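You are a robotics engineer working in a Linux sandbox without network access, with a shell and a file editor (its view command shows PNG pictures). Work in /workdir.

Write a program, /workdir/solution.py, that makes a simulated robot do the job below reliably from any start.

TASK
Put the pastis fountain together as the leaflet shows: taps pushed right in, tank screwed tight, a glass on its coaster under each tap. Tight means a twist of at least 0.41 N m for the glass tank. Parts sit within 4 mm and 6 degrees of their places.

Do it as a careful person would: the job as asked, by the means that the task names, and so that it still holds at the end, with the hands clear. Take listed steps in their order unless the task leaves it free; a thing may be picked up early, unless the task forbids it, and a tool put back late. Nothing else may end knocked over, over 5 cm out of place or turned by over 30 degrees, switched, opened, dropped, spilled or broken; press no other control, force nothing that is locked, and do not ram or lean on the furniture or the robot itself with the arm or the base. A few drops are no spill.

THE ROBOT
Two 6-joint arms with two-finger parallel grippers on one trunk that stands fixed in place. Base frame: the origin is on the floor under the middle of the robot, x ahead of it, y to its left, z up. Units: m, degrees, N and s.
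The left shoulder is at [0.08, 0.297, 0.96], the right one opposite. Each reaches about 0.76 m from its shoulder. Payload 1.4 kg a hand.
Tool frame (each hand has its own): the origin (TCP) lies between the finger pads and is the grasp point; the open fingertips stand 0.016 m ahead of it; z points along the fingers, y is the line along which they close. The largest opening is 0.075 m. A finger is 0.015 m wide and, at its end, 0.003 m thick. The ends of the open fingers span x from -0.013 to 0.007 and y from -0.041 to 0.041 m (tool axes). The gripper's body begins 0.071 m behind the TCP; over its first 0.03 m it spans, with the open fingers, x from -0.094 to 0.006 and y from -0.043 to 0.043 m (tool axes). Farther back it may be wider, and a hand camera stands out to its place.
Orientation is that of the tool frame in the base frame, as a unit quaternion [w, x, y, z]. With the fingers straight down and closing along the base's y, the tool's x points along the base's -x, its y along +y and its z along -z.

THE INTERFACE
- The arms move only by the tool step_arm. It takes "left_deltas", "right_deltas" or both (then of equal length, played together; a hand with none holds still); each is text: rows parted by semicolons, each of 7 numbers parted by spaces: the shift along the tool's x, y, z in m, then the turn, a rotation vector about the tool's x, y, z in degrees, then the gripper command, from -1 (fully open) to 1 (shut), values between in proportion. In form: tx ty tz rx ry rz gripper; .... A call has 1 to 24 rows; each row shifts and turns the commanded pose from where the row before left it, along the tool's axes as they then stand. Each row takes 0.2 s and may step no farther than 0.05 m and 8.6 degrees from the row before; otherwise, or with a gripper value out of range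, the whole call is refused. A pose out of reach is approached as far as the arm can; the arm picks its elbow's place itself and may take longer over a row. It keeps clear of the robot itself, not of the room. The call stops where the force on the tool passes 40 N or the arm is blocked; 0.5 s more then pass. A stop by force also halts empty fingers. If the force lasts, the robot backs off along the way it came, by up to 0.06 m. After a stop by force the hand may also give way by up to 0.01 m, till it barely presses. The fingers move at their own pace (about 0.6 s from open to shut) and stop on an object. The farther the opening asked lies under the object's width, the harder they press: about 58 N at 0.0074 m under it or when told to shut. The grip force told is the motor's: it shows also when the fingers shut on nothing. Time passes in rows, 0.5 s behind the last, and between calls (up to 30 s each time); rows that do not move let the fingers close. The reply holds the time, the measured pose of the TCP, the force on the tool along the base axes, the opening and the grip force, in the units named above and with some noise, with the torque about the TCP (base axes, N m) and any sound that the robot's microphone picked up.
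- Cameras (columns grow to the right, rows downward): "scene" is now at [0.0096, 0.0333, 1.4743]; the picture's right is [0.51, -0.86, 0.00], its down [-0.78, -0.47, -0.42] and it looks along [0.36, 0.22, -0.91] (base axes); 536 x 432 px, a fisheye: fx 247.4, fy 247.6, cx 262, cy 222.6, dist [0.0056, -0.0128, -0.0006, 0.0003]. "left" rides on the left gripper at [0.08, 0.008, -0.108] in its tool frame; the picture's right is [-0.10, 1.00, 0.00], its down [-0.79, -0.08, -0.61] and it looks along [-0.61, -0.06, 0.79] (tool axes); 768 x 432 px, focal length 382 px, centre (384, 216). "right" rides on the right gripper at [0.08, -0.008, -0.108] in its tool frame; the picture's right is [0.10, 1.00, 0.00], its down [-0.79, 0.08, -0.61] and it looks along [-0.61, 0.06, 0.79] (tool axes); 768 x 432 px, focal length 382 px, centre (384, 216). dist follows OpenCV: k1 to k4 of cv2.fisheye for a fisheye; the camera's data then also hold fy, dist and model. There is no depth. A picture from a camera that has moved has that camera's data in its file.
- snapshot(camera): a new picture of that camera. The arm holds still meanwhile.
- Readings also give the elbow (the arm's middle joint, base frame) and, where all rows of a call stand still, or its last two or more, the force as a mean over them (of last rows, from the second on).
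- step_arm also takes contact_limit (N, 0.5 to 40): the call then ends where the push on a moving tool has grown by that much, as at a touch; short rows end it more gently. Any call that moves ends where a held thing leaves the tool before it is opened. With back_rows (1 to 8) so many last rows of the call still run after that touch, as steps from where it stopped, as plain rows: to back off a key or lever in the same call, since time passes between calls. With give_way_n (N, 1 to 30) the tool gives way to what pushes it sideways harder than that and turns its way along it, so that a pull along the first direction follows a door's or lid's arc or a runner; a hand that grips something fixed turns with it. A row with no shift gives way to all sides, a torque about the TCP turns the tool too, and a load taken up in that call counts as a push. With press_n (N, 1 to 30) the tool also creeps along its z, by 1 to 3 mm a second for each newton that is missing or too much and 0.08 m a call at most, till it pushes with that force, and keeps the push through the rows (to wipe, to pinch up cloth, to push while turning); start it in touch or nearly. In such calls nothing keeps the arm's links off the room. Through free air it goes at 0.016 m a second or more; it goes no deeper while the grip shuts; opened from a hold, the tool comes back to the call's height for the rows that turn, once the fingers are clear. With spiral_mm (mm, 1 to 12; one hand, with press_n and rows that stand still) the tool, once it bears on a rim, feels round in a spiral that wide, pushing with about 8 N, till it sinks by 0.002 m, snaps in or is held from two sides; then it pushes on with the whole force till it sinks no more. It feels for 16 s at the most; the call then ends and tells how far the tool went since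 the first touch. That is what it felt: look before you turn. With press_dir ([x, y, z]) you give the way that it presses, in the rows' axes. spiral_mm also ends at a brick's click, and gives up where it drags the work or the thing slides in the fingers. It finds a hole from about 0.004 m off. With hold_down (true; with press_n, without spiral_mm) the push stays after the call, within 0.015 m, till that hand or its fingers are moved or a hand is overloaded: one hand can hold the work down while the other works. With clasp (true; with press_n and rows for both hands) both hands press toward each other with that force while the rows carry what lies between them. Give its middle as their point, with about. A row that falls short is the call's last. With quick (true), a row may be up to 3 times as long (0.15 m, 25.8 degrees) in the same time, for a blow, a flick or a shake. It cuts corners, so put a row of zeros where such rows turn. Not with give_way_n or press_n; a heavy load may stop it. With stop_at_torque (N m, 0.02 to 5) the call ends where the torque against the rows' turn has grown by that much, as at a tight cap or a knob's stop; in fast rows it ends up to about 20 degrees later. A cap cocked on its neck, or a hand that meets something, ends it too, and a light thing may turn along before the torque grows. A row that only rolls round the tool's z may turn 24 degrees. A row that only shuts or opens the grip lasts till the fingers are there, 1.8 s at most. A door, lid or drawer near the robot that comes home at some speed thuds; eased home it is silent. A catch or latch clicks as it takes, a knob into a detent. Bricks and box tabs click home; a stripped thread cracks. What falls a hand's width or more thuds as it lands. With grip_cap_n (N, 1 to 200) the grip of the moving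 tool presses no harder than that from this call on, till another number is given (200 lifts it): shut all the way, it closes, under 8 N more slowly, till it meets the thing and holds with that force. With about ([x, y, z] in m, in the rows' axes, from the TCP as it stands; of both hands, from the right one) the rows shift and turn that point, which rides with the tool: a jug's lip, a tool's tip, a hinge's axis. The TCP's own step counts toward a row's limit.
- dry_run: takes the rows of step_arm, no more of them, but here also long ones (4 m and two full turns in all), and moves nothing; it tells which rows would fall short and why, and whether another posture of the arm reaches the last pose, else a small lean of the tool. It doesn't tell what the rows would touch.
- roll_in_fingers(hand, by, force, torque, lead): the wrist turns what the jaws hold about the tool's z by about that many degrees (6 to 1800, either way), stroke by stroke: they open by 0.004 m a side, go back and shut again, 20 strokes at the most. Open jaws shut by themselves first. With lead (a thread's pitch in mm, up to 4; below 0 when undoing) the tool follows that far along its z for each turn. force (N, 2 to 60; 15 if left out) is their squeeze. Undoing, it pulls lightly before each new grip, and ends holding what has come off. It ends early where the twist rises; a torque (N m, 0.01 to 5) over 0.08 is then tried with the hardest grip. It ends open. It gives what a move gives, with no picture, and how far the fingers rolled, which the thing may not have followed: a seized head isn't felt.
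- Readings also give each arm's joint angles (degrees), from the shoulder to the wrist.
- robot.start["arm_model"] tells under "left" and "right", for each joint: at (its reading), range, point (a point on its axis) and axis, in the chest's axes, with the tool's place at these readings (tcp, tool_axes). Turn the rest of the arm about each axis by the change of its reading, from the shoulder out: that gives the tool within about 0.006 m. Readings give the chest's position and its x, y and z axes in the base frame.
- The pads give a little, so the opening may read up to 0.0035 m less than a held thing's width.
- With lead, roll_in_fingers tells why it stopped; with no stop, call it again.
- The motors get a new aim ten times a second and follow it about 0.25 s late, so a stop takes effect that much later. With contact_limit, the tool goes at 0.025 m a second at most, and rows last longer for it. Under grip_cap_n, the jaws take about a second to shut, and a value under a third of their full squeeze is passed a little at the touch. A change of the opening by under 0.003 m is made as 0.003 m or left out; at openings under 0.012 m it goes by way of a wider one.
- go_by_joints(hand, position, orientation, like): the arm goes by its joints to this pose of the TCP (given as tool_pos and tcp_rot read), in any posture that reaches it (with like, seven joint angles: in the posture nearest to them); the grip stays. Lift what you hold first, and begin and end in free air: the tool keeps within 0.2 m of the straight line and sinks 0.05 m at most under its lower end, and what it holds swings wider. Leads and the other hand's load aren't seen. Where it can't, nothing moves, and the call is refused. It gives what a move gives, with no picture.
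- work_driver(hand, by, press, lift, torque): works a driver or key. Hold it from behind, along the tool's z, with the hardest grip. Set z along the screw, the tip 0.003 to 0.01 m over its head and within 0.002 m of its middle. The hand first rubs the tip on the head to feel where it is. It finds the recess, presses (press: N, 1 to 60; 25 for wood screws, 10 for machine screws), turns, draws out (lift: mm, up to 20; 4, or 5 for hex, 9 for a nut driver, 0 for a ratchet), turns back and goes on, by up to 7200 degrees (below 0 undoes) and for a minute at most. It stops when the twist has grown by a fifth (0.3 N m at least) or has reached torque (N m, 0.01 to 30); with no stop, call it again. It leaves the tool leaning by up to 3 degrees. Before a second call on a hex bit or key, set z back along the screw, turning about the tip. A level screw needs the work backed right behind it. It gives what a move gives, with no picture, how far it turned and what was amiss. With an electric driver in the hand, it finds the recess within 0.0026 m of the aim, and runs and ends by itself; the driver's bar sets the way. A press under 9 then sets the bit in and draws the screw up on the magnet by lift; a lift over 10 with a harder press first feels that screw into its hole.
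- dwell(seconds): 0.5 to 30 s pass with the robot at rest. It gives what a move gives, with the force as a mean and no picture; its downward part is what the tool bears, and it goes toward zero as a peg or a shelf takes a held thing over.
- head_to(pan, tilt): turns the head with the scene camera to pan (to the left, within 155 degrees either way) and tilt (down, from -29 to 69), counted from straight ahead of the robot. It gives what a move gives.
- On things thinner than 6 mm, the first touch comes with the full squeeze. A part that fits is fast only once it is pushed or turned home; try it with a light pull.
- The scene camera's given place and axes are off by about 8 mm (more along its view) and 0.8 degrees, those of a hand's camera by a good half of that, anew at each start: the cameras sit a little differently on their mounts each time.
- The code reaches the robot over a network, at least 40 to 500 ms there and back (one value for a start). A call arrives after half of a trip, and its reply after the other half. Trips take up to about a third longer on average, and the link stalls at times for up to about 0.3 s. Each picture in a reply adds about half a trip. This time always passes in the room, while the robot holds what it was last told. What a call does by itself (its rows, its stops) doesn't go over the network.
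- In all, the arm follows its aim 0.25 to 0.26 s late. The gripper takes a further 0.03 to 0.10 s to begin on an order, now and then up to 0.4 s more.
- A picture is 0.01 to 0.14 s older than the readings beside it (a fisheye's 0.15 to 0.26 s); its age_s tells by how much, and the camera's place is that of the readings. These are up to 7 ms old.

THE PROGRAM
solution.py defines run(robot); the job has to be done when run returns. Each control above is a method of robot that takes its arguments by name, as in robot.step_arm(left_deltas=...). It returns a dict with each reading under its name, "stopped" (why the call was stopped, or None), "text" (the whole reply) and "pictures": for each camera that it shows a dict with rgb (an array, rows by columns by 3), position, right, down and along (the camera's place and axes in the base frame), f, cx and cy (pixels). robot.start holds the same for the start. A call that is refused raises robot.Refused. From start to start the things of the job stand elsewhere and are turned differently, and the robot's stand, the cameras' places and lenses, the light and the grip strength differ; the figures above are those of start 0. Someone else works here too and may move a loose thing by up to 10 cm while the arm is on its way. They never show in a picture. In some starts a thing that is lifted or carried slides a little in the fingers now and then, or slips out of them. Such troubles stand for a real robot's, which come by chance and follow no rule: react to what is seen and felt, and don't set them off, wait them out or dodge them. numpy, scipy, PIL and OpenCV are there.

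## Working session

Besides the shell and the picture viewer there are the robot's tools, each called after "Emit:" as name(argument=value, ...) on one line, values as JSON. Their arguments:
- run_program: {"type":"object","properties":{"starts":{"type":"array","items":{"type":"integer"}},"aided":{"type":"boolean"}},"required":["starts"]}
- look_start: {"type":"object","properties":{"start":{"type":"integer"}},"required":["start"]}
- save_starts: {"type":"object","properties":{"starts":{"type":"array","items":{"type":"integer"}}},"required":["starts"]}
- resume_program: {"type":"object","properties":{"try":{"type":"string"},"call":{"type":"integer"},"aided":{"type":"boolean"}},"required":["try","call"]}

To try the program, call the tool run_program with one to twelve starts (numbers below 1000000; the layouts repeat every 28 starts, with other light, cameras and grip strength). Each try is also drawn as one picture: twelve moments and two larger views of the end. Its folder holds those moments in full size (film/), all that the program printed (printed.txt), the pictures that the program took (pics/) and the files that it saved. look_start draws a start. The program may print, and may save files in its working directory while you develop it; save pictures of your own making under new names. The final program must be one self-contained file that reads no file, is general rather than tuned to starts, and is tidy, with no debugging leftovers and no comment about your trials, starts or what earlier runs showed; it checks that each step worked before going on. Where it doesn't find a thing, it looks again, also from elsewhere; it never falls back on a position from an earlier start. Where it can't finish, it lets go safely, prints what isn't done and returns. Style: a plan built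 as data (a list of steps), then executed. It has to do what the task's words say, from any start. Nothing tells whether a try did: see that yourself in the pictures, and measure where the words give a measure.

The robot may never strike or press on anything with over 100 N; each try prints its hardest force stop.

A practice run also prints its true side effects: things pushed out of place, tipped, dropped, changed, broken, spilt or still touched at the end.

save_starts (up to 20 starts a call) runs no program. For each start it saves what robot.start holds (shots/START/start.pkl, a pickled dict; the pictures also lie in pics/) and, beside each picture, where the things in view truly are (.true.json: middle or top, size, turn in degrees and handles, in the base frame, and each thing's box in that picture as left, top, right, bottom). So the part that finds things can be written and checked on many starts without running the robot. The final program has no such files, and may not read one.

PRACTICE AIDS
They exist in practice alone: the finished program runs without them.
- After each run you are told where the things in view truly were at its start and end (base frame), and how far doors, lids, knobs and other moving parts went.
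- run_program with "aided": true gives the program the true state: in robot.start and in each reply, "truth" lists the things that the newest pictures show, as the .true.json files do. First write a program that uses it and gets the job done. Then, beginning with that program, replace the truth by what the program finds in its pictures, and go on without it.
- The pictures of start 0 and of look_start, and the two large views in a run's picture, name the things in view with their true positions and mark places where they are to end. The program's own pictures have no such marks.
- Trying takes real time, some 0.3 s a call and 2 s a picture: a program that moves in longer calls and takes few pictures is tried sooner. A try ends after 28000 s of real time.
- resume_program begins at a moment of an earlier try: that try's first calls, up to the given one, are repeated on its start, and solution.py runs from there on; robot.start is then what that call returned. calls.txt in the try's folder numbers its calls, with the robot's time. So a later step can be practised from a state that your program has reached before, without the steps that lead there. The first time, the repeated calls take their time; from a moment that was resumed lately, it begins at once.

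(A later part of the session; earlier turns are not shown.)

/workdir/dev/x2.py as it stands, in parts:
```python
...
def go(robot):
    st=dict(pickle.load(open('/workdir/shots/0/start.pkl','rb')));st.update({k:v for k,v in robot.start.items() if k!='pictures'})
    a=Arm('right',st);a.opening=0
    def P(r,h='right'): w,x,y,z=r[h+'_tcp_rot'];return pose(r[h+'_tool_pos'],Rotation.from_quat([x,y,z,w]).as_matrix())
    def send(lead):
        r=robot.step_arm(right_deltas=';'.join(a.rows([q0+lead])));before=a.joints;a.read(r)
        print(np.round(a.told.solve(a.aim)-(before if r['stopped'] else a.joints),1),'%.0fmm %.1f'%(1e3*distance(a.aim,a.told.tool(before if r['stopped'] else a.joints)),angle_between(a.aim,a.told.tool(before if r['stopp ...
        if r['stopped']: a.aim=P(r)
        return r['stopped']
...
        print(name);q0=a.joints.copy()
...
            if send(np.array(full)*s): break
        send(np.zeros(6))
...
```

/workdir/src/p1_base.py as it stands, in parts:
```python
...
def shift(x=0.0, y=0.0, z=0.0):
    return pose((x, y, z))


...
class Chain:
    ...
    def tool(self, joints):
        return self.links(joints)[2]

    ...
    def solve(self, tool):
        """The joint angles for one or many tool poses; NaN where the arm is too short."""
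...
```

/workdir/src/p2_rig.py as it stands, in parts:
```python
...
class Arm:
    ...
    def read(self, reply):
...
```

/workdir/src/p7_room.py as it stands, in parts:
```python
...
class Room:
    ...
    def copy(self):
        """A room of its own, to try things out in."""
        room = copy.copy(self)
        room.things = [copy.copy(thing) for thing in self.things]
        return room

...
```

Emit:
resume_program(try="029_start208", call=72, aided=true)

```text
start 208: the program ran to its end; ended at 163 s after 31 calls; force stops 0; side effects: fountain base is still touched; picture: runs/030_start208/film.png
truly, at the start (base frame, m): fountain foot middle [0.587, 0.033, 0.811], turned 1.0 degrees; blue coaster middle [0.422, 0.354, 0.749], turned -42.0 degrees; blue coaster middle [0.393, -0.032, 0.746], turned 107.0 degrees; pastis glass middle [0.552, 0.257, 0.779], turned -90.0 degrees; pastis glass middle [0.547, -0.085, 0.779], turned 95.0 degrees; tap block middle [0.427, 0.492, 0.762], turned 157.0 degrees; little tap middle [0.452, -0.21, 0.771], turned -90.0 degrees; little tap middle [0.532, -0.21, 0.771], turned -90.0 degrees; rubber seal middle [0.452, 0.435, 0.754], turned -90.0 degrees; ice sieve middle [0.506, -0.35, 0.763], turned 176.0 degrees; fountain lid middle [0.417, -0.298, 0.763], turned 152.0 degrees; glass tank middle [0.599, 0.42, 0.792], turned 124.0 degrees; yellow parts board middle [0.567, 0.075, 0.749], turned -90.0 degrees
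truly, at the end (base frame, m): fountain foot middle [0.567, 0.019, 0.813], turned -1.0 degrees; blue coaster middle [0.422, 0.354, 0.749], turned -42.0 degrees; blue coaster middle [0.393, -0.032, 0.746], turned 107.0 degrees; pastis glass middle [0.552, 0.257, 0.779], turned -90.0 degrees; pastis glass middle [0.547, -0.085, 0.779], turned 95.0 degrees; tap block middle [0.427, 0.492, 0.762], turned 157.0 degrees; rubber seal middle [0.452, 0.435, 0.754], turned -90.0 degrees; glass tank middle [0.599, 0.42, 0.792], turned 124.0 degrees; yellow parts board middle [0.567, 0.075, 0.749], turned -90.0 degrees; pastis fountain leaflet middle [0.876, 0.0, 0.863], turned -87.0 degrees
all
[ 0.1 -3.5 -2.4 -5.7  2.4 -0.1] 73mm 11.8 [-1.1, 0.6, -9.5] 
[-0.1 -4.2 -2.8 -7.   2.9 -0.1] 88mm 14.3 [-5.8, -3.2, -11.6] 
[-0.1 -4.9 -3.3 -8.2  3.4 -0.1] 104mm 16.7 [-3.3, -2.8, -0.2] stopped in row 1 (right hand): the arm w
[ 0.   0.1 -0.3 -0.1  0.3 -0.3] 1mm 0.4 [-5.8, -3.0, 0.2] 
wrist down
[ 0.3  0.   0.1  6.1  0.5 -0.6] 26mm 6.6 [-3.1, -5.9, -3.6] 
[ 0.4  0.   0.4  6.9  0.5 -1. ] 30mm 7.8 [0.5, -3.7, -4.1] 
[ 0.4 -0.1  0.7  7.5  0.5 -1.1] 34mm 8.8 [-2.0, -5.6, -4.0] 
[ 0.5 -0.   0.7  8.8  0.6 -1.2] 40mm 10.1 [3.0, -1.0, -4.1] 
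[ 0.5  0.1  0.6 10.2  0.5 -1.2] 45mm 11.5 [8.7, 4.3, -2.2] 
[ 0.5 -0.   1.  10.4  0.5 -1.9] 48mm 12.4 [1.2, -1.8, -3.1] 
[ 0.6 -0.1  1.4 10.8  0.6 -2.4] 52mm 13.5 [3.9, 0.0, -3.4] 
[ 0.6 -0.1  1.5 11.8  0.5 -2.6] 56mm 14.7 [3.3, -0.7, -1.9] 
[ 0.3 -0.   1.1 -3.4  0.2 -2.3] 7mm 2.5 [1.1, -0.2, 1.2] 
arm down
[ 0.   4.   2.8 -0.1 -0.3 -0.4] 58mm 6.9 [-8.0, -7.1, 8.7] 
[-0.   4.8  3.1  0.1 -0.6 -0.3] 69mm 8.1 [-5.0, -3.5, 12.0] 
[-0.2  5.5  3.5  0.3 -1.3 -0.5] 80mm 9.7 [-9.9, -6.3, 14.0] 
[-0.1  6.4  3.7  0.7 -1.8 -0.4] 92mm 11.2 [-7.2, -4.6, 16.1] 
[-0.2  7.2  4.   1.1 -2.2 -0.3] 103mm 12.6 [-11.0, -5.2, 18.2] 
[-0.4  8.1  4.3  1.3 -2.7 -0.3] 114mm 14.1 [-11.9, -7.2, 20.4] 
[-0.6  8.9  4.5  1.8 -3.4  0. ] 126mm 15.6 [-9.4, -3.5, 22.8] 
[-0.7  9.7  4.8  2.2 -3.9  0.1] 137mm 17.0 [-9.5, -4.1, 25.9] 
[-0.2  0.  -0.6  1.1 -1.5 -0.5] 2mm 1.6 [-3.8, -4.1, -2.7] 
shoulder down
[-0.   3.4  2.1 -1.7 -0.4 -0. ] 45mm 3.8 [-14.0, -9.3, 7.0] 
[-0.1  4.1  2.4 -2.  -0.5 -0. ] 54mm 4.6 [-6.1, -2.7, 12.2] 
[-0.2  4.6  3.2 -2.5 -0.8  0. ] 62mm 5.3 [-7.6, -4.5, 12.3] 
[-0.3  5.4  3.1 -2.4 -1.2  0.1] 71mm 6.2 [-10.7, -7.0, 14.3] 
[-0.4  6.2  3.2 -2.4 -1.5  0.1] 80mm 7.1 [-7.8, -5.0, 16.1] 
[-0.5  6.9  3.4 -2.6 -1.7  0.1] 88mm 7.9 [-14.6, -8.6, 16.8] 
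[-0.8  7.4  4.  -2.7 -2.5  0.2] 97mm 8.9 [-12.9, -7.4, 18.6] 
[-1.1  8.   4.4 -2.6 -3.2  0.4] 107mm 10.0 [-17.3, -8.9, 21.7] 
[-0.3 -0.7  1.  -0.1 -1.3  0.4] 2mm 1.3 [-5.2, -5.0, 2.2]
```

```bash
cd /workdir && python3 - <<'E'
s=open('dev/x2.py').read()
i=s.index("    for name,full in")
s=s[:i]+'''    for name,full in (('wrist up',[0,3,2,-13,0,0]),('shoulder up',[0,-7,0,0,0,0]),('elbow up',[0,0,-7,0,0,0]),('arm up',[0,-7,-5.3,0,0,0])):
        print(name);q0=a.joints.copy()
        for s in np.arange(.6,1.3,.15):
            if send(np.array(full)*s): break
        send(np.zeros(6))
    print('long lift');q0=a.joints.copy();T=a.told.tool(q0);lead=np.array([0,-7,-5.3,-11,4,0])
    Q=[q0+lead*s for s in (.3,.6,.8,1)]+[a.told.solve(shift(-z,0,z)@T)+lead for z in np.linspace(.005,.05,12)]
    rows=a.rows(Q);r=robot.step_arm(right_deltas=';'.join(rows));print(len(rows),r['stopped'],r['right_tool_pos'],T[:3,3],r['right_force'])
'''
open('dev/x2.py','w').write(s)
E
```

```text
(no output)
```

Emit:
resume_program(try="029_start208", call=72, aided=true)

```text
start 208: the program ran to its end; ended at 160 s after 25 calls; force stops 0; side effects: fountain base is still touched; picture: runs/031_start208/film.png
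truly, at the start (base frame, m): fountain foot middle [0.587, 0.033, 0.811], turned 1.0 degrees; blue coaster middle [0.422, 0.354, 0.749], turned -42.0 degrees; blue coaster middle [0.393, -0.032, 0.746], turned 107.0 degrees; pastis glass middle [0.552, 0.257, 0.779], turned -90.0 degrees; pastis glass middle [0.547, -0.085, 0.779], turned 95.0 degrees; tap block middle [0.427, 0.492, 0.762], turned 157.0 degrees; little tap middle [0.452, -0.21, 0.771], turned -90.0 degrees; little tap middle [0.532, -0.21, 0.771], turned -90.0 degrees; rubber seal middle [0.452, 0.435, 0.754], turned -90.0 degrees; ice sieve middle [0.506, -0.35, 0.763], turned 176.0 degrees; fountain lid middle [0.417, -0.298, 0.763], turned 152.0 degrees; glass tank middle [0.599, 0.42, 0.792], turned 124.0 degrees; yellow parts board middle [0.567, 0.075, 0.749], turned -90.0 degrees
truly, at the end (base frame, m): fountain foot middle [0.485, 0.017, 0.819], turned 5.0 degrees; blue coaster middle [0.422, 0.354, 0.749], turned -42.0 degrees; blue coaster middle [0.391, -0.032, 0.75], turned 107.0 degrees; pastis glass middle [0.552, 0.257, 0.779], turned -90.0 degrees; pastis glass middle [0.547, -0.085, 0.779], turned 95.0 degrees; tap block middle [0.427, 0.492, 0.762], turned 157.0 degrees; little tap middle [0.452, -0.21, 0.771], turned -90.0 degrees; little tap middle [0.532, -0.21, 0.771], turned -90.0 degrees; rubber seal middle [0.452, 0.435, 0.754], turned -90.0 degrees; glass tank middle [0.599, 0.42, 0.792], turned 124.0 degrees; yellow parts board middle [0.567, 0.075, 0.749], turned -90.0 degrees; pastis fountain leaflet middle [0.876, 0.0, 0.863], turned -87.0 degrees
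wrist up
[ 0.1  1.6  1.2 -7.5  0.  -0. ] 21mm 4.6 [-15.6, -10.4, 3.6] 
[-0.1  2.   1.6 -9.2 -0.4  0.2] 26mm 5.8 [-14.5, -8.1, 6.4] 
[ -0.3   2.4   1.5 -10.6  -0.9   0.3] 30mm 6.8 [-16.7, -10.0, 7.8] 
[-0.3  2.3  1.2 -8.1 -1.3  1.2] 25mm 5.5 [-6.5, -3.8, 5.0] 
[-0.4  3.   0.8 -9.1 -1.8  1.3] 30mm 6.4 [-12.2, -5.4, 10.5] 
[-0.2 -0.6 -0.9  4.5 -1.1  0.3] 11mm 3.1 [2.6, 1.4, -3.4] 
shoulder up
[ 0.2 -3.6 -1.2  1.1  0.4 -0. ] 43mm 3.7 [0.3, 0.4, -6.0] 
[ 0.2 -4.4 -1.3  1.   0.7 -0.2] 53mm 4.7 [6.6, 4.0, -8.9] 
[ 0.3 -5.  -1.8  0.8  0.9 -0.4] 64mm 5.9 [11.0, 6.9, -10.9] 
[ 0.3 -5.8 -2.1  0.1  1.1 -0.9] 75mm 7.5 [3.1, 0.6, -13.1] 
[ 0.3 -6.2 -2.8 -0.5  1.4 -1.1] 86mm 9.1 [5.4, 2.5, -13.8] 
[-0.   1.  -0.8 -2.1  0.7 -0.9] 8mm 1.8 [-7.4, -4.9, 0.4] 
elbow up
[-0.  -0.8 -2.3 -1.6  0.1 -0.2] 30mm 4.6 [-11.7, -10.2, -5.6] 
[ 0.1 -0.8 -3.2 -1.8  0.1 -0.2] 37mm 5.7 [-3.3, -1.8, -4.2] 
[ 0.  -1.4 -2.8 -2.9  0.2 -0.2] 45mm 7.0 [-7.4, -6.7, -7.8] 
[-0.  -2.  -2.3 -4.2  0.3 -0.2] 51mm 8.4 [4.0, 3.8, -4.5] 
[-0.  -2.4 -2.7 -4.6  0.3 -0.4] 59mm 9.5 [-11.1, -10.0, -10.6] 
[ 0.1  0.1  0.1 -0.5  0.1 -0.2] 2mm 0.3 [5.0, 4.9, 1.8] 
arm up
[ 0.1 -4.3 -2.7 -0.2  0.1 -0.1] 64mm 7.2 [-3.2, -5.3, -9.4] 
[ 0.1 -5.4 -3.2 -0.7  0.2 -0.3] 80mm 9.2 [-2.9, -3.9, -12.6] 
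[ 0.  -6.3 -3.8 -1.6  0.7 -0.6] 96mm 11.4 [-1.4, -2.5, -14.3] 
[ 0.  -6.6 -4.7 -3.3  1.5 -0.6] 112mm 14.4 [4.9, 4.2, -14.2] 
[-0.  -7.3 -5.  -5.   1.9 -0.5] 126mm 17.2 [11.7, 9.4, -15.6] 
[-0.   1.3 -0.2 -4.7  1.7 -0.2] 16mm 3.9 [-6.4, -4.0, 1.2] 
long lift
16 stopped in row 16 (right hand): the arm was blocked; the commanded pose is now the measured one [0.4875, 0.0175, 0.8888] [0.56 0.02 0.88] [-2.1, -0.4, -3.9]
```

```bash
cd /workdir && ls && wc -l src/* && cat solution.py && cat src/p1_base.py src/p2_rig.py
```

```text
bak
dev
pics
runs
shots
solution.py
src
start0
   185 src/p1_base.py
   180 src/p2_rig.py
   139 src/p3_shapes.py
   139 src/p4_parts.py
   147 src/p5_sight.py
   141 src/p6_calib.py
   169 src/p6a_search.py
   105 src/p7_room.py
   258 src/p8_holds.py
   623 src/p9_job.py
  2086 total
import sys;sys.path.insert(0,'/workdir/dev')
import x2
def run(robot): x2.go(robot)
"""Assembles the pastis fountain in the order of its leaflet."""
import collections
import contextlib
import copy
import functools
import itertools

import cv2
import numpy as np
from scipy import ndimage, optimize, sparse
from scipy.spatial import ConvexHull
from scipy.spatial.transform import Rotation

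HANDS = ("left", "right")
SIDE = {"left": 1, "right": -1}
OTHER = {"left": "right", "right": "left"}
UP = np.array([0.0, 0.0, 1.0])


class Trouble(Exception):
    """A step did not work out as it should."""


class Stopped(Trouble):
    """A move was cut short by what it met."""


class Missing(Trouble):
    """A thing is not where it was taken to be."""

    def __init__(self, thing):
        super().__init__(f"the {thing.kind.name} is not where it was")
        self.thing = thing


# ---------------------------------------------------------------- poses (4 x 4 matrices, metres and degrees)

def pose(position=(0, 0, 0), rotation=None):
    result = np.eye(4)
    result[:3, 3] = position
    if rotation is not None:
        result[:3, :3] = rotation
    return result


def spin(vector):
    return Rotation.from_rotvec(vector, degrees=True).as_matrix()


def spin_of(rotation):
    return Rotation.from_matrix(rotation[..., :3, :3]).as_rotvec(degrees=True)


def nudge(values):
    """The pose of three shifts and a rotation vector."""
    return pose(values[:3], spin(values[3:6]))


def turn_x(angle):
    return pose(rotation=spin([angle, 0, 0]))


def turn_y(angle):
    return pose(rotation=spin([0, angle, 0]))


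def turn_z(angle):
    return pose(rotation=spin([0, 0, angle]))


def shift(x=0.0, y=0.0, z=0.0):
    return pose((x, y, z))


def inverse(frame):
    return pose(-frame[:3, :3].T @ frame[:3, 3], frame[:3, :3].T)


def carry(frame, points):
    return np.asarray(points) @ frame[:3, :3].T + frame[:3, 3]


def unit(vectors):
    return vectors / np.maximum(np.linalg.norm(vectors, axis=-1, keepdims=True), 1e-12)


def square_to(vector, way):
    """The part of a vector that is square to a unit vector."""
    return vector - (vector @ way) * way


def yaw_of(frame):
    return np.degrees(np.arctan2(frame[1, 0], frame[0, 0]))


def tilt_of(frame):
    return np.degrees(np.arccos(np.clip(frame[2, 2], -1, 1)))


def distance(first, second):
    return np.linalg.norm(first[:3, 3] - second[:3, 3])


def angle_between(first, second):
    return np.linalg.norm(spin_of(first[:3, :3].T @ second[:3, :3]))


def displaced(frames, offsets):
    """One or many poses, shifted along the base axes."""
    result = frames.copy()
    result[..., :3, 3] += offsets
    return result


def blend(first, second, share):
    """The pose a share of the way along the straight line between two poses."""
    turn = spin_of(first[:3, :3].T @ second[:3, :3])
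    return pose(first[:3, 3] + share * (second[:3, 3] - first[:3, 3]), first[:3, :3] @ spin(share * turn))


def pointing(heading=0.0, lean=0.0):
    """A tool with level jaws whose fingers lean from straight down toward a heading."""
    return turn_z(heading) @ turn_y(180 - lean)


# ---------------------------------------------------------------- the arms' kinematics

JOINT_LOW = np.array([-148.0, -88, 22, -88, 2, -118])
JOINT_HIGH = np.array([173.0, 118, 175, 88, 178, 118])
JOINT_HOME = np.array([0.0, 0, 90, 0, 90, 0])
JOINT_POINTS = np.array([[0, 0, 0], [0.02, 0, 0], [0.02, 0, 0.264], [0.265, 0, 0.324], [0.339, 0, 0.324],
                         [0.374, 0, 0.324]])
TOOL_AT_HOME = shift(0.5053, 0, 0.28) @ turn_y(90)
WRIST_IN_TOOL = np.array([-0.044, 0, -0.1663])


class Chain:
    """Forward and inverse kinematics of one arm."""

    def __init__(self, hand, chest):
        self.side = side = SIDE[hand]
        self.base = np.asarray(chest) + [0.06, 0.3 * side, 0]
        self.offsets = np.zeros(6)  # true minus read joint angles
        self.axes = np.array([[0, 0, -side], [0, 1, 0], [0, 1, 0], [0, 1, 0], [0, 0, side], [-side, 0, 0]], float)

    def links(self, joints):
        """Points on the joint axes, the axes and the tool pose, for one or many postures."""
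        turns = (joints + self.offsets - JOINT_HOME)[..., None] * self.axes
        turns = spin(turns.reshape(-1, 3)).reshape(turns.shape + (3,))
        rotation, point, points, axes = np.eye(3), self.base, [], []
        for index, link in enumerate(np.diff(np.vstack([JOINT_POINTS, TOOL_AT_HOME[:3, 3]]), axis=0)):
            rotation = rotation @ turns[..., index, :, :]
            axes.append(rotation @ self.axes[index])
            points.append(point + 0 * axes[-1])
            point = point + rotation @ link
        tool = np.zeros(point.shape[:-1] + (4, 4))
        tool[..., :3, :3], tool[..., :3, 3], tool[..., 3, 3] = rotation @ TOOL_AT_HOME[:3, :3], point, 1
        return np.stack(points, -2), np.stack(axes, -2), tool

    def tool(self, joints):
        return self.links(joints)[2]

    def jacobian(self, joints, point=None):
        """Shift of a point on the tool (m) and turn of the tool (rad) for each radian of each joint."""
        points, axes, tool = self.links(joints)
        return np.vstack([np.cross(axes, (tool[:3, 3] if point is None else point) - points).T, axes.T])

    def solve(self, tool):
        """The joint angles for one or many tool poses; NaN where the arm is too short."""
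        x, y, z = np.moveaxis(tool[..., :3, :3] @ WRIST_IN_TOOL + tool[..., :3, 3] - self.base, -1, 0)
        heading = np.arctan2(y, x)
        ahead = np.stack([np.cos(heading), np.sin(heading), 0 * heading], -1)
        across, fingers = np.cross(UP, ahead), tool[..., :3, 2]
        pitch = np.arctan2(-fingers[..., 2], (fingers * ahead).sum(-1))
        swing = np.arcsin(np.clip((fingers * across).sum(-1), -1, 1))
        under = -np.sin(pitch)[..., None] * ahead - np.cos(pitch)[..., None] * UP
        roll = np.arctan2(-(tool[..., :3, 1] * under).sum(-1), (tool[..., :3, 0] * under).sum(-1))
        out, up = np.hypot(x, y) - 0.02 - 0.074 * np.cos(pitch), z + 0.074 * np.sin(pitch)
        upper, fore = 0.264, np.hypot(0.245, 0.06)
        cosine = (out ** 2 + up ** 2 - upper ** 2 - fore ** 2) / (2 * upper * fore)
        bend = np.where(abs(cosine) <= 1, np.arccos(np.clip(cosine, -1, 1)), np.nan)
        shoulder = np.arctan2(out, up) - np.arctan2(fore * np.sin(bend), upper + fore * np.cos(bend))
        elbow = bend + np.arctan2(0.06, 0.245)
        return np.degrees(np.stack([-self.side * heading, shoulder, elbow, pitch + np.pi / 2 - shoulder - elbow,
                                    np.pi / 2 + self.side * swing, -self.side * roll], -1)) - self.offsets


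# ---------------------------------------------------------------- moving the arms and taking pictures

FULL_OPENING = 0.075
FRICTION = np.array([0.24, 0.36, 0.56, 0.42, 0.44, 0.42])  # how far each joint trails its aim, degrees
SLIGHT = np.array([0.1, 0.1, 0.15, 0.2, 0.3, 0.4])  # a joint is not set going for fewer degrees than these
STIFFNESS = np.array([1.4, 1.4, 1.4, 0.175, 0.175, 0.175])  # N m for each degree that a joint is off its aim


class Arm:
    """One arm: its readings, its calibration and the aim that its motors were last given."""

    def __init__(self, hand, start):
        self.hand = hand
        self.told = Chain(hand, start["chest position"])  # the arm as its readings tell it
        self.chain = Chain(hand, start["chest position"])  # the arm as it truly is
        self.opening, self.load, self.view = FULL_OPENING, None, None
        self.read(start)
        self.aim = self.told.tool(self.joints)
        self.sag = np.zeros(6)  # the part of aim minus reading that is neither friction nor load
        self.mount = self.given_mount = inverse(self.aim) @ given_camera(start["pictures"][hand])

    def read(self, reply):
        joints = np.delete(reply[self.hand + "_joint angles"], 2)
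        jacobian = self.told.jacobian(joints)[:3] * np.radians(1)
        miss = np.array(reply[self.hand + "_tool_pos"]) - self.told.tool(joints)[:3, 3]
        self.joints = joints + jacobian.T @ np.linalg.solve(jacobian @ jacobian.T + 4e-6 * np.eye(3), miss)
        self.width = reply[self.hand + "_gripper_width"]
        if self.load:
            self.load.place = self.tool @ self.load.hold

    def unload(self):
        thing, self.load = self.load, None
        thing.hold = None
        return thing

    @property
    def tool(self):
        return self.chain.tool(self.joints)

    @property
    def lag(self):
        return self.told.solve(self.aim) - self.joints

    def lead_for(self, joints, force=(0, 0, 0), torque=(0, 0, 0), point=None):
        """How far the aims must lead the joints for the tool to exert a force and a torque at a point."""
        return self.chain.jacobian(joints, point).T @ np.r_[force, torque] / STIFFNESS

    def bearing(self, joints):
        """The lead that bears the weight of the thing in the hand."""
        if self.load is None:
            return np.zeros(6)
        kind = self.load.kind
        return self.lead_for(joints, 9.81 * kind.mass * UP, point=carry(self.chain.tool(joints) @ self.load.hold, kind.middle))

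    def friction(self, joints):
        """How far the joints trail their aims in a posture; the more they bear, the farther."""
        reach = np.linalg.norm((self.told.links(joints)[0][4] - self.told.base)[:2])
        return FRICTION + [0, 0.95 * reach, 0, 0, 0, 0] + 0.05 * abs(self.bearing(joints))

    def twist(self, way, axis):
        """The torque that the tool exerts about the z axis of a frame, after its joints have moved a way."""
        torques = (self.lag - self.sag - np.sign(way) * self.friction(self.joints)) * STIFFNESS
        levers = self.chain.jacobian(self.joints, axis[:3, 3]).T
        doubt = np.diag([1.5, 1.5, 3, 0.15, 0.15, 2]) ** 2
        noise = np.diag(0.6 * self.friction(self.joints) * STIFFNESS) ** 2
        return (doubt @ levers.T @ np.linalg.solve(levers @ doubt @ levers.T + noise, torques))[3:] @ axis[:3, 2]

    def rows(self, postures):
        """Rows of step_arm that take the aim through joint postures; the aim is moved along."""
        rows, grip = [], 1 - 2 * self.opening / FULL_OPENING
        for goal in self.told.tool(np.array(postures)):
            count = int(max(distance(self.aim, goal) / 0.049, angle_between(self.aim, goal) / 8.4)) + 1
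            for aim in [blend(self.aim, goal, (index + 1) / count) for index in range(count - 1)] + [goal]:
                step = inverse(self.aim) @ aim
                rows.append(" ".join(f"{value:.6f}" for value in (*step[:3, 3], *spin_of(step), grip)))
                self.aim = aim
        return rows


def given_camera(picture):
    axes = np.array([picture["right"], picture["down"], picture["along"]]).T
    return pose(picture["position"], Rotation.from_matrix(axes).as_matrix())


def leeway(joints):
    """Degrees left to the nearest joint limit in one or many postures."""
    return np.nan_to_num(np.minimum(joints - JOINT_LOW, JOINT_HIGH - joints).min(-1), nan=-99)


def eased(count):
    """Shares of a way for its rows, shorter at both ends so that the arm does not swing."""
    steps = np.minimum(np.minimum(np.arange(count) + 1, (count - np.arange(count)) * 0.7), 2.0)
    return np.cumsum(steps) / steps.sum()


class Rig:
    """The robot, moved in true (calibrated) poses."""

    def __init__(self, robot):
        self.robot = robot
        self.arms = {hand: Arm(hand, robot.start) for hand in HANDS}
        self.reply = robot.start

    def call(self, name, **arguments):
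        try:
            self.reply = getattr(self.robot, name)(**arguments)
        except self.robot.Refused as refusal:
            raise Trouble(f"{name} was refused: {refusal}") from refusal
        if "left_joint angles" in self.reply:
            for arm in self.arms.values():
                arm.read(self.reply)
        return self.reply

    def send(self, arm, aims, **options):
        """Runs an arm's motors through joint aims; raises where the move is stopped."""
        rows = arm.rows(np.clip(aims, JOINT_LOW - [0, 0, 6, 0, 0, 0], JOINT_HIGH))
        for part in np.array_split(rows, -(-len(rows) // 24)):
            stopped = self.call("step_arm", **{arm.hand + "_deltas": ";".join(part)}, **options)["stopped"]
            if stopped:
                for own in self.arms.values():
                    own.aim, own.sag = own.told.tool(own.joints), np.zeros(6)
                if arm.load and "left the tool" in stopped:
                    raise Missing(arm.unload())
                raise Stopped(f"the {arm.hand} arm was {stopped}")

    def follow(self, arm, postures, push=None):
        """Takes the joints through postures, leading each by its friction.

        In touch with something, push is a further lead; in free air it is None, and the sag is learnt.
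        """
        anchor, run, aims = arm.joints, np.zeros(6), []
        for posture in postures:
            step = np.where(abs(posture - anchor) > SLIGHT, posture - anchor, 0)
            anchor, run = anchor + step, np.where(step * run < 0, step, run + step)
            lead = np.sign(run) * arm.friction(posture) + arm.sag + arm.bearing(posture)
            aims.append(posture + lead + (0 if push is None else push))
        self.send(arm, aims)
        if push is None:
            arm.sag = arm.sag + np.where(abs(run) > 1, 0.2 * (postures[-1] - arm.joints), 0)

    def line(self, arm, goal, step=0.02, push=None):
        """Moves the tool straight to a pose."""
        start = arm.tool
        length = max(distance(start, goal) / step, angle_between(start, goal) / 6)
        postures = arm.chain.solve(np.array([blend(start, goal, share) for share in eased(int(length + 1.9))]))
        if leeway(postures).min() < -3:
            raise Trouble(f"the {arm.hand} hand cannot reach along its way")
        self.follow(arm, postures, push)

    def settle(self, arm, goal, free, point=(0, 0, 0), tolerance=0.0008):
        """Corrects the tool's pose until a point of it (in tool axes) is in place; along free that matters less."""
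        weights = np.diag([1, 1, 1, 0.03, 0.03, 0.03]) - 0.6 * np.pad(np.outer(free, free), (0, 3))
        reluctance = np.diag([0.3, 1.2, 0.7, 0.3, 0.2, 0.1]) ** 2 / 1e6
        eagerness = np.full(6, 0.8)
        for turn in range(9):
            tool, before = arm.tool, arm.joints
            miss = weights @ np.r_[carry(goal, point) - carry(tool, point), np.radians(spin_of(goal @ inverse(tool)))]
            if np.linalg.norm(miss) < tolerance * (1 + turn / 8):
                return
            slope = weights @ arm.chain.jacobian(before, carry(tool, point)) * np.radians(1)
            step = np.linalg.solve(slope.T @ slope + reluctance, slope.T @ miss)
            way = np.sign(step) * (np.linalg.norm(slope * step, axis=0) > 0.2 * np.linalg.norm(miss))
            self.send(arm, [before + step + arm.sag + arm.bearing(before) + way * eagerness * arm.friction(before)])
            share = (arm.joints - before) / step
            eagerness += abs(way) * (0.2 * (share < 0.3) - 0.2 * (share > 1.7))

    def press(self, arm, force=(0, 0, 0), point=None):
        """Eases the aims over until the tool, where it stands, exerts only a force at a point."""
        lead = arm.sag + arm.lead_for(arm.joints, force, point=point)
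        self.send(arm, arm.joints + np.linspace(arm.lag, lead, 4)[1:])

    def fingers(self, arm, opening, force=200):
        arm.opening = opening
        self.send(arm, [arm.told.solve(arm.aim)], grip_cap_n=force)

    def picture(self, arm):
        arm.view = View(arm, self.call("snapshot", camera=arm.hand)["pictures"][arm.hand])
        return arm.view
```

```bash
cd /workdir && cat src/p3_shapes.py src/p4_parts.py
```

```text
# ---------------------------------------------------------------- solids, given in millimetres

SPACING = 0.0016  # between the points of an outline
CREASE = np.cos(np.radians(33))


def along_lines(starts, ends):
    """Evenly spaced points on straight lines, with their directions and the line that each lies on."""
    counts = np.maximum(np.round(np.linalg.norm(ends - starts, axis=1) / SPACING).astype(int), 1)
    line = np.repeat(np.arange(len(counts)), counts)
    share = (np.arange(len(line)) - (np.cumsum(counts) - counts)[line] + 0.5) / counts[line]
    return starts[line] + share[:, None] * (ends - starts)[line], unit(ends - starts)[line], line


class Lathe:
    """A solid of revolution. Its closed profile of (radius, height) corners runs outward first, then upward."""

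    def __init__(self, profile, frame=np.eye(4), clear=False):
        self.frame, self.clear = frame, clear
        self.corners = np.array(profile, float) / 1000
        self.sides = np.roll(self.corners, -1, 0) - self.corners
        self.normals = unit(self.sides[:, ::-1] * [1, -1])
        self.walls = ConvexHull(np.vstack([self.corners, self.corners * [-1, 1]])).equations
        counts = np.round(2 * np.pi * self.corners[:, 0] / SPACING).astype(int)
        self.ring = np.repeat(np.arange(len(counts)), counts)
        angles = np.concatenate([np.linspace(0, 2 * np.pi, count, endpoint=False) for count in counts])
        self.outward = np.c_[np.cos(angles), np.sin(angles), 0 * angles]

    @staticmethod
    def swept(flat, outward):
        return flat[:, :1] * outward + flat[:, 1:] * UP

    def outline(self, eye):
        """Points, directions and outward normals of the rims and silhouettes that face an eye."""
        points = self.swept(self.corners[self.ring], self.outward)
        before, after = (self.swept(self.normals[self.ring - back], self.outward) for back in (1, 0))
        facing = [((eye - points) * normal).sum(1) > 0 for normal in (before, after)]
        sharp = (before * after).sum(1) < CREASE
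        shown = (facing[0] != facing[1]) | (sharp & (facing[0] | self.clear))
        found = [(points[shown], np.cross(UP, self.outward[shown]), unit(before + after)[shown])]
        with np.errstate(divide="ignore", invalid="ignore"):
            cosine = (self.corners[:, 0] - self.normals[:, 1] / self.normals[:, 0] * (eye[2] - self.corners[:, 1]))
            cosine /= np.hypot(*eye[:2])
        for sign in (1, -1):
            own = np.flatnonzero((abs(cosine) < 1) & (self.corners[:, 0] + self.sides[:, 0] / 2 > 0))
            angles = np.arctan2(eye[1], eye[0]) + sign * np.arccos(cosine[own])
            outward = np.c_[np.cos(angles), np.sin(angles), 0 * angles]
            points, directions, line = along_lines(self.swept(self.corners[own], outward),
                                                   self.swept((self.corners + self.sides)[own], outward))
            found.append((points, directions, self.swept(self.normals[own], outward)[line]))
        return [np.vstack(column) for column in zip(*found)]

    def hides(self, points, eye):
        """Whether the solid lies between each point and the eye."""
        ray = eye - points
        (radius, height), (out, up) = self.corners.T[..., None], self.sides.T[..., None]
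        up = np.where(abs(up) < 1e-6, 1e-6, up)
        start, growth = radius + out / up * (points[:, 2] - height), out / up * ray[:, 2]
        a = (ray[:, :2] ** 2).sum(1) - growth ** 2
        b = (ray[:, :2] * points[:, :2]).sum(1) - start * growth
        square = b ** 2 - a * ((points[:, :2] ** 2).sum(1) - start ** 2)
        share = (-b + np.array([-1, 1])[:, None, None] * np.sqrt(np.maximum(square, 0))) / a
        level = (points[:, 2] + share * ray[:, 2] - height) / up
        return ((square > 0) & (share > 0) & (share < 1) & (level > 0) & (level < 1)).any((0, 1))

    def gap(self, points):
        """About how far points lie outside the solid, its hollows filled."""
        flat = np.stack([np.hypot(points[..., 0], points[..., 1]), points[..., 2]], -1)
        return (flat @ self.walls[:, :2].T + self.walls[:, 2]).max(-1)


class Hull:
    """A convex solid, from its corners."""

    def __init__(self, corners, frame=np.eye(4), clear=False):
        self.frame, self.clear = frame, clear
        self.corners = np.array(corners, float) / 1000
        hull = ConvexHull(self.corners)
        self.walls = np.unique(hull.equations.round(7), axis=0)
        face, corner = np.nonzero(hull.neighbors > np.arange(len(hull.simplices))[:, None])
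        normals = np.stack([hull.equations[face, :3], hull.equations[hull.neighbors[face, corner], :3]], 1)
        ends = np.stack([hull.simplices[face, corner - 1], hull.simplices[face, corner - 2]], 1)
        bent = normals.prod(1).sum(1) < 0.99999
        self.points, self.directions, line = along_lines(*self.corners[ends[bent].T])
        self.normals = normals[bent][line]

    def outline(self, eye):
        facing = ((eye - self.points)[:, None] * self.normals).sum(2) > 0
        shown = (facing[:, 0] != facing[:, 1]) | (facing[:, 0] & (self.normals.prod(1).sum(1) < CREASE))
        return self.points[shown], self.directions[shown], unit(self.normals[shown].sum(1))

    def hides(self, points, eye):
        near, far = (place @ self.walls[:, :3].T + self.walls[:, 3] for place in (points, eye))
        share = near / np.where(near == far, 1e-12, near - far)
        return np.where(near >= far, share, 0).max(1, initial=0) < np.where(near < far, share, 1).min(1, initial=1)

    def gap(self, points):
        return (points @ self.walls[:, :3].T + self.walls[:, 3]).max(-1)


def rod(radius, low, high, frame=np.eye(4)):
    return Lathe([(0, low), (radius, low), (radius, high), (0, high)], frame)


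def box(xs, ys, zs, frame=np.eye(4)):
    return Hull(list(itertools.product(xs, ys, zs)), frame)


def outline(solids, eye):
    """Points and directions of the edges of solids that an eye sees."""
    found = []
    for solid in solids:
        points, directions, normals = solid.outline(carry(inverse(solid.frame), eye))
        found.append((carry(solid.frame, points), directions @ solid.frame[:3, :3].T, normals @ solid.frame[:3, :3].T))
    points, directions, normals = (np.vstack(column) for column in zip(*found))
    shown = ~hidden(solids, points + 0.0003 * normals, eye)
    return points[shown], directions[shown]


def hidden(solids, points, eye):
    result = np.zeros(len(points), bool)
    for solid in solids:
        if not solid.clear:
            back = inverse(solid.frame)
            result |= solid.hides(carry(back, points), carry(back, eye))
    return result


def gap(solids, points):
    return np.min([solid.gap(carry(inverse(solid.frame), points)) for solid in solids], 0)


def moved(solids, frame):
    copies = [copy.copy(solid) for solid in solids]
    for solid in copies:
        solid.frame = frame @ solid.frame
    return copies


# ---------------------------------------------------------------- the shapes of the hand and the parts

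# a finger's corners in the tool frame; y counts outward from half the opening
BLADE = [(6.5, -0.8, 12.2), (6.5, 2, 12.2), (-5.9, 0.1, 13.7), (-5.9, 2, 13.7), (8.6, 2.2, -56), (6, 14, -56),
         (-67.9, 3.4, -56), (-67.9, 9.4, -56), (-21.6, 0.3, -4), (-21.6, 3.3, -4)]
WEDGE = [(7.4, 4.9, -11), (6.4, 2.4, -11), (-26, 3.9, -11), (7.7, 23.2, -56), (7.7, 4, -56), (-58, 14.5, -56),
         (-58, 6, -56)]


@functools.lru_cache(64)
def finger_solids(width):
    return [Hull(np.array(corners) * [1, side, 1] + [0, side * width * 500, 0])
            for corners in (BLADE, WEDGE) for side in (1, -1)]


@functools.lru_cache(64)
def hand_screens(hand, width):
    """Solids a little larger than what the hand hides from its camera."""
    half = width * 500
    grown = [Hull([np.add(corner, step) * [1, side, 1] + [0, side * half, 0] for corner in corners
                   for step in ((0.7, 0.7, 0.7), (-0.7, -0.7, 0.7))]) for corners in (BLADE, WEDGE) for side in (1, -1)]
    roots = [box((-90, 9), (side * (half + 1), side * (half + 26)), (-75, -55)) for side in (1, -1)]
    return grown + roots + [box((-90, 9), (SIDE[hand] * (half - 37), SIDE[hand] * (half + 26)), (-90, -62))]


@functools.lru_cache(64)
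def hand_balls(width):
    """Balls (x, y, z, radius) in the tool frame that fill the fingers, the gripper and its camera."""
    chains = [((4.7, 1.5, 14.4), (-4.3, 1.5, 14.4), 1.6, 1.6, 3), ((4.7, 2, 8), (4.5, 3, -11), 2, 3, 4),
              ((-8.5, 2, 8), (-25, 3, -11), 2, 3, 5), ((3.5, 4.5, -18), (-2, 13, -53), 4.5, 11, 5),
              ((-29, 4, -18), (-56, 11, -52), 4, 9, 6), ((-4, 2.5, -3), (-27, 12, -50), 2.5, 10, 6),
              ((-3, 14, -62), (-84, 14, -62), 12, 11, 6)]
    finger = np.vstack([np.linspace((*start, first), (*end, last), count) for start, end, first, last, count in chains])
    balls = [(finger + [0, width * 500, 0, 0]) * [1, side, 1, 1] for side in (1, -1)]
    balls.append([(x, y, -82, 18) for x in np.linspace(-79, -9, 4) for y in np.linspace(-29, 29, 4)])
    balls.append([(-44, 0, -115, 33), (-44, 0, -140, 33), (-44, 0, -166, 40), (-80, 0, -105, 18)])
    balls.append([(84, 0, -113, 24), (58, 0, -120, 12), (35, 0, -124, 12), (10, 0, -128, 12)])
    return np.vstack(balls) / 1000


def squares(*levels):
    """The corners of a square bar along z, from (height, half width) pairs."""
    return [(x * half, y * half, z) for z, half in levels for x in (1, -1) for y in (1, -1)]


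TURN_STEP = 15  # degrees between the turns in which a round part is tried


class Kind:
    """A kind of part, with z up in its frame.

    clarity is the share of its outline that pictures usually show, period the turn about z after which it looks
    the same (0: any), and stand the solids of the holder that it comes on.
    """

    def __init__(self, name, solids, mass=0.0, clarity=1.0, period=0, stand=()):
        self.name, self.solids, self.mass, self.clarity = name, solids, mass, clarity
        self.period, self.stand = period, list(stand)
        eyes = np.vstack([np.eye(3), -np.eye(3)]) + 0.3
        points = np.vstack([outline(solids, eye)[0] for eye in eyes])
        self.points = points[np.unique(np.floor(points / 0.007), axis=0, return_index=True)[1]]
        self.middle = (points.min(0) + points.max(0)) / 2
        self.radius = np.linalg.norm(points - self.middle, axis=1).max()
        self.turns = np.array([turn_z(angle) for angle in range(0, 360, period or TURN_STEP)])


ALONG_X = turn_y(90)
RING = [(32 + 1.1 * np.cos(angle), 18.5 + 1.1 * np.sin(angle)) for angle in np.radians(range(-30, 211, 30))]
FOOT = Kind("foot", [
    box((-100, 100), (-35, 35), (0, 3)), box((-117.2, 117.2), (-51.7, 51.7), (2.3, 17)),
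    Lathe([(0, 18), (26.3, 18), (26.3, 21.5), (15.1, 28), (8, 39.7), (0, 39.7)]),
    Lathe([(0, 38.4), (7.7, 38.4), (12.9, 57.4), (8.9, 85), (6, 110.1), (0, 110.1)]),
    Lathe([(0, 109.1), (5.6, 109.1), (13, 117.9), (13, 122), (0, 122)]),
    Hull(squares((121, 6), (136.7, 6), (139, 4.5))), Lathe(RING, shift(-0.072)), Lathe(RING, shift(0.072))], 1.15, 0.6, 180)
COASTER = Kind("coaster", [rod(24, 0, 1), Lathe([(0, 0.8), (29, 0.8), (29, 14), (26, 14), (24.2, 4), (0, 4)])], 0.03, 0.75)
GLASS = Kind("glass", [
    Lathe([(0, 0), (21, 0), (28, 74), (0, 74)], clear=True), Lathe([(26.9, 62), (27.1, 62), (27.4, 67), (27.2, 67)]),
    Lathe([(0, 9.8), (19.3, 9.8), (0, 9.9)], clear=True)], 0.1, 0.36)
BLOCK = Kind("block", [
    box((-27.8, 27.8), (-13.8, 13.8), (0, 24)),
    Lathe([(0, 23), (15.5, 23), (15.5, 27), (8.8, 27), (8.8, 37.5), (7.1, 40), (0, 40)]),
    *(box((27 * side, 27.82 * side), (-4.4, 4.4), (7.6, 16.4)) for side in (1, -1))], 0.28, 0.52, 180)
TAP = Kind("tap", [
    Hull(squares((-17, 2.8), (-15.4, 4.5), (0.5, 4.5)), ALONG_X),
    Lathe([(0, 0), (8, 0), (8, 3.2), (4.7, 3.2), (4.7, 37), (0, 37)], ALONG_X),
    Lathe([(0, -6), (7.8, -6), (8.5, 9.3), (2.9, 11.3), (2.9, 15), (0, 15)], shift(0.02)),
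    Hull([(20 + x * (2.8 - cut[0]), y * (12.9 - cut[1]), 20.7 + z * (6.4 - cut[2])) for cut in 1.2 - 1.2 * np.eye(3)
          for x, y, z in itertools.product((1, -1), repeat=3)]),
    rod(3.5, 36, 43, ALONG_X), rod(3.5, -16.4, -0.5, shift(0.044))], 0.04, 0.48, 360,
    [box((-15.7, -2), (4.9, 8.8), (-22, 3.5)), box((-15.7, -2), (-8.8, -4.9), (-22, 3.5)),
     box((30.2, 35), (-8.5, 8.5), (-22, -4.9))])
SEAL = Kind("seal", [Lathe([(10.1, 0), (18.3, 0), (18.3, 5), (10.1, 5)])], 0.005, 0.68, 0,
            [Lathe([(0, -10), (14, -10), (14, 0), (8, 0), (8, 6), (0, 6)])])
TANK = Kind("tank", [
    Lathe([(0, 0), (17, 0), (17, 12), (20.3, 15), (0, 15)]),
    Lathe([(0, 11), (18, 11), (31.5, 20), (40.2, 30), (45.7, 42), (46.8, 52), (43.7, 63), (34.8, 74), (28.4, 85), (0, 85)],
          clear=True),
    Lathe([(26.2, 85), (28.4, 85), (28.4, 100), (26.2, 100)])], 0.3, 0.57)
SIEVE = Kind("sieve", [Lathe([(0, 0), (22, 0), (24.7, 4.5), (24.7, 29), (28.5, 29), (28.5, 43), (26.5, 43), (25, 40.5),
                              (25, 32), (21.5, 32), (21.5, 3), (0, 3)])], 0.05, 0.62)
LID = Kind("lid", [
    Lathe([(0, 0), (23.4, 0), (23.4, 6.5), (29.5, 6.5), (29.5, 9.5), (15, 17), (3, 21), (0, 21)]),
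    Lathe([(0, 20), (3, 20), (3, 26.7), (8.3, 26.7), (8.3, 37.7), (3.9, 42), (0, 42)])], 0.04, 0.62)
BOARD = box((-165, 165), (-440, 440), (-12, 0))
STANDS = [(SEAL, shift(-0.115, 0.36, 0.01)), (TAP, shift(-0.115, -0.27, 0.022) @ turn_z(-90)),
          (TAP, shift(-0.035, -0.27, 0.022) @ turn_z(-90))]  # where the board holds parts
FITTINGS = [(Kind("holder", kind.stand), place) for kind, place in STANDS] + [(Kind("stud", [rod(8, 0, 12)]), shift(-0.01, 0.31))]


class Grip:
    """A way to hold a part. The jaws close along the part's y axis turned by a heading, round a point on its x axis.

    Lengths are in mm: floor is how low on the part the fingertips go, depth where on the pads the part's upright
    axis crosses them. force is the squeeze in N.
    """

    def __init__(self, width, floor, depth, force, heading=0, x=0, leans=(0, 10, 20, 30, 38, 45, 52), penalty=0.0):
        self.width, self.force, self.leans, self.penalty = width / 1000, force, np.array(leans), penalty
        self.opening = min(self.width + 0.02, FULL_OPENING)
        self.pad = shift(z=depth / 1000)
        heights = floor + (16 - depth) * np.cos(np.radians(leans)) + 5.5 * abs(np.sin(np.radians(leans)))
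        self.tools = np.array([shift(x / 1000, 0, height / 1000) @ pointing(heading, lean) @ inverse(self.pad)
                               for height, lean in zip(heights, leans)])


GRIPS = {
    FOOT: [Grip(12, 124.5, 9, 200, heading) for heading in (0, 90)],
    COASTER: [Grip(58, 5, 11, 20)],
    GLASS: [Grip(55, 52, 3, 18)],
    BLOCK: [Grip(56, 6, 7, 40, 90), Grip(28, 6, 7, 40, 0, -19, penalty=1.5)],
    TAP: [Grip(width, floor, 10, 200, heading, 20, range(-20, 53, 8), penalty)
          for width, floor, headings, penalty in ((5.6, 13, (90, -90), 0), (25.8, 14, (0, 180), 0.5)) for heading in headings],
    SEAL: [Grip(37, -1.5, 13, 4), Grip(37, 1.2, 14, 4, penalty=2)],
    TANK: [Grip(57, 87, 10, 30)],
    SIEVE: [Grip(57, 31.5, 10, 20)],
    LID: [Grip(16.6, 26, 9, 25)],
}
```

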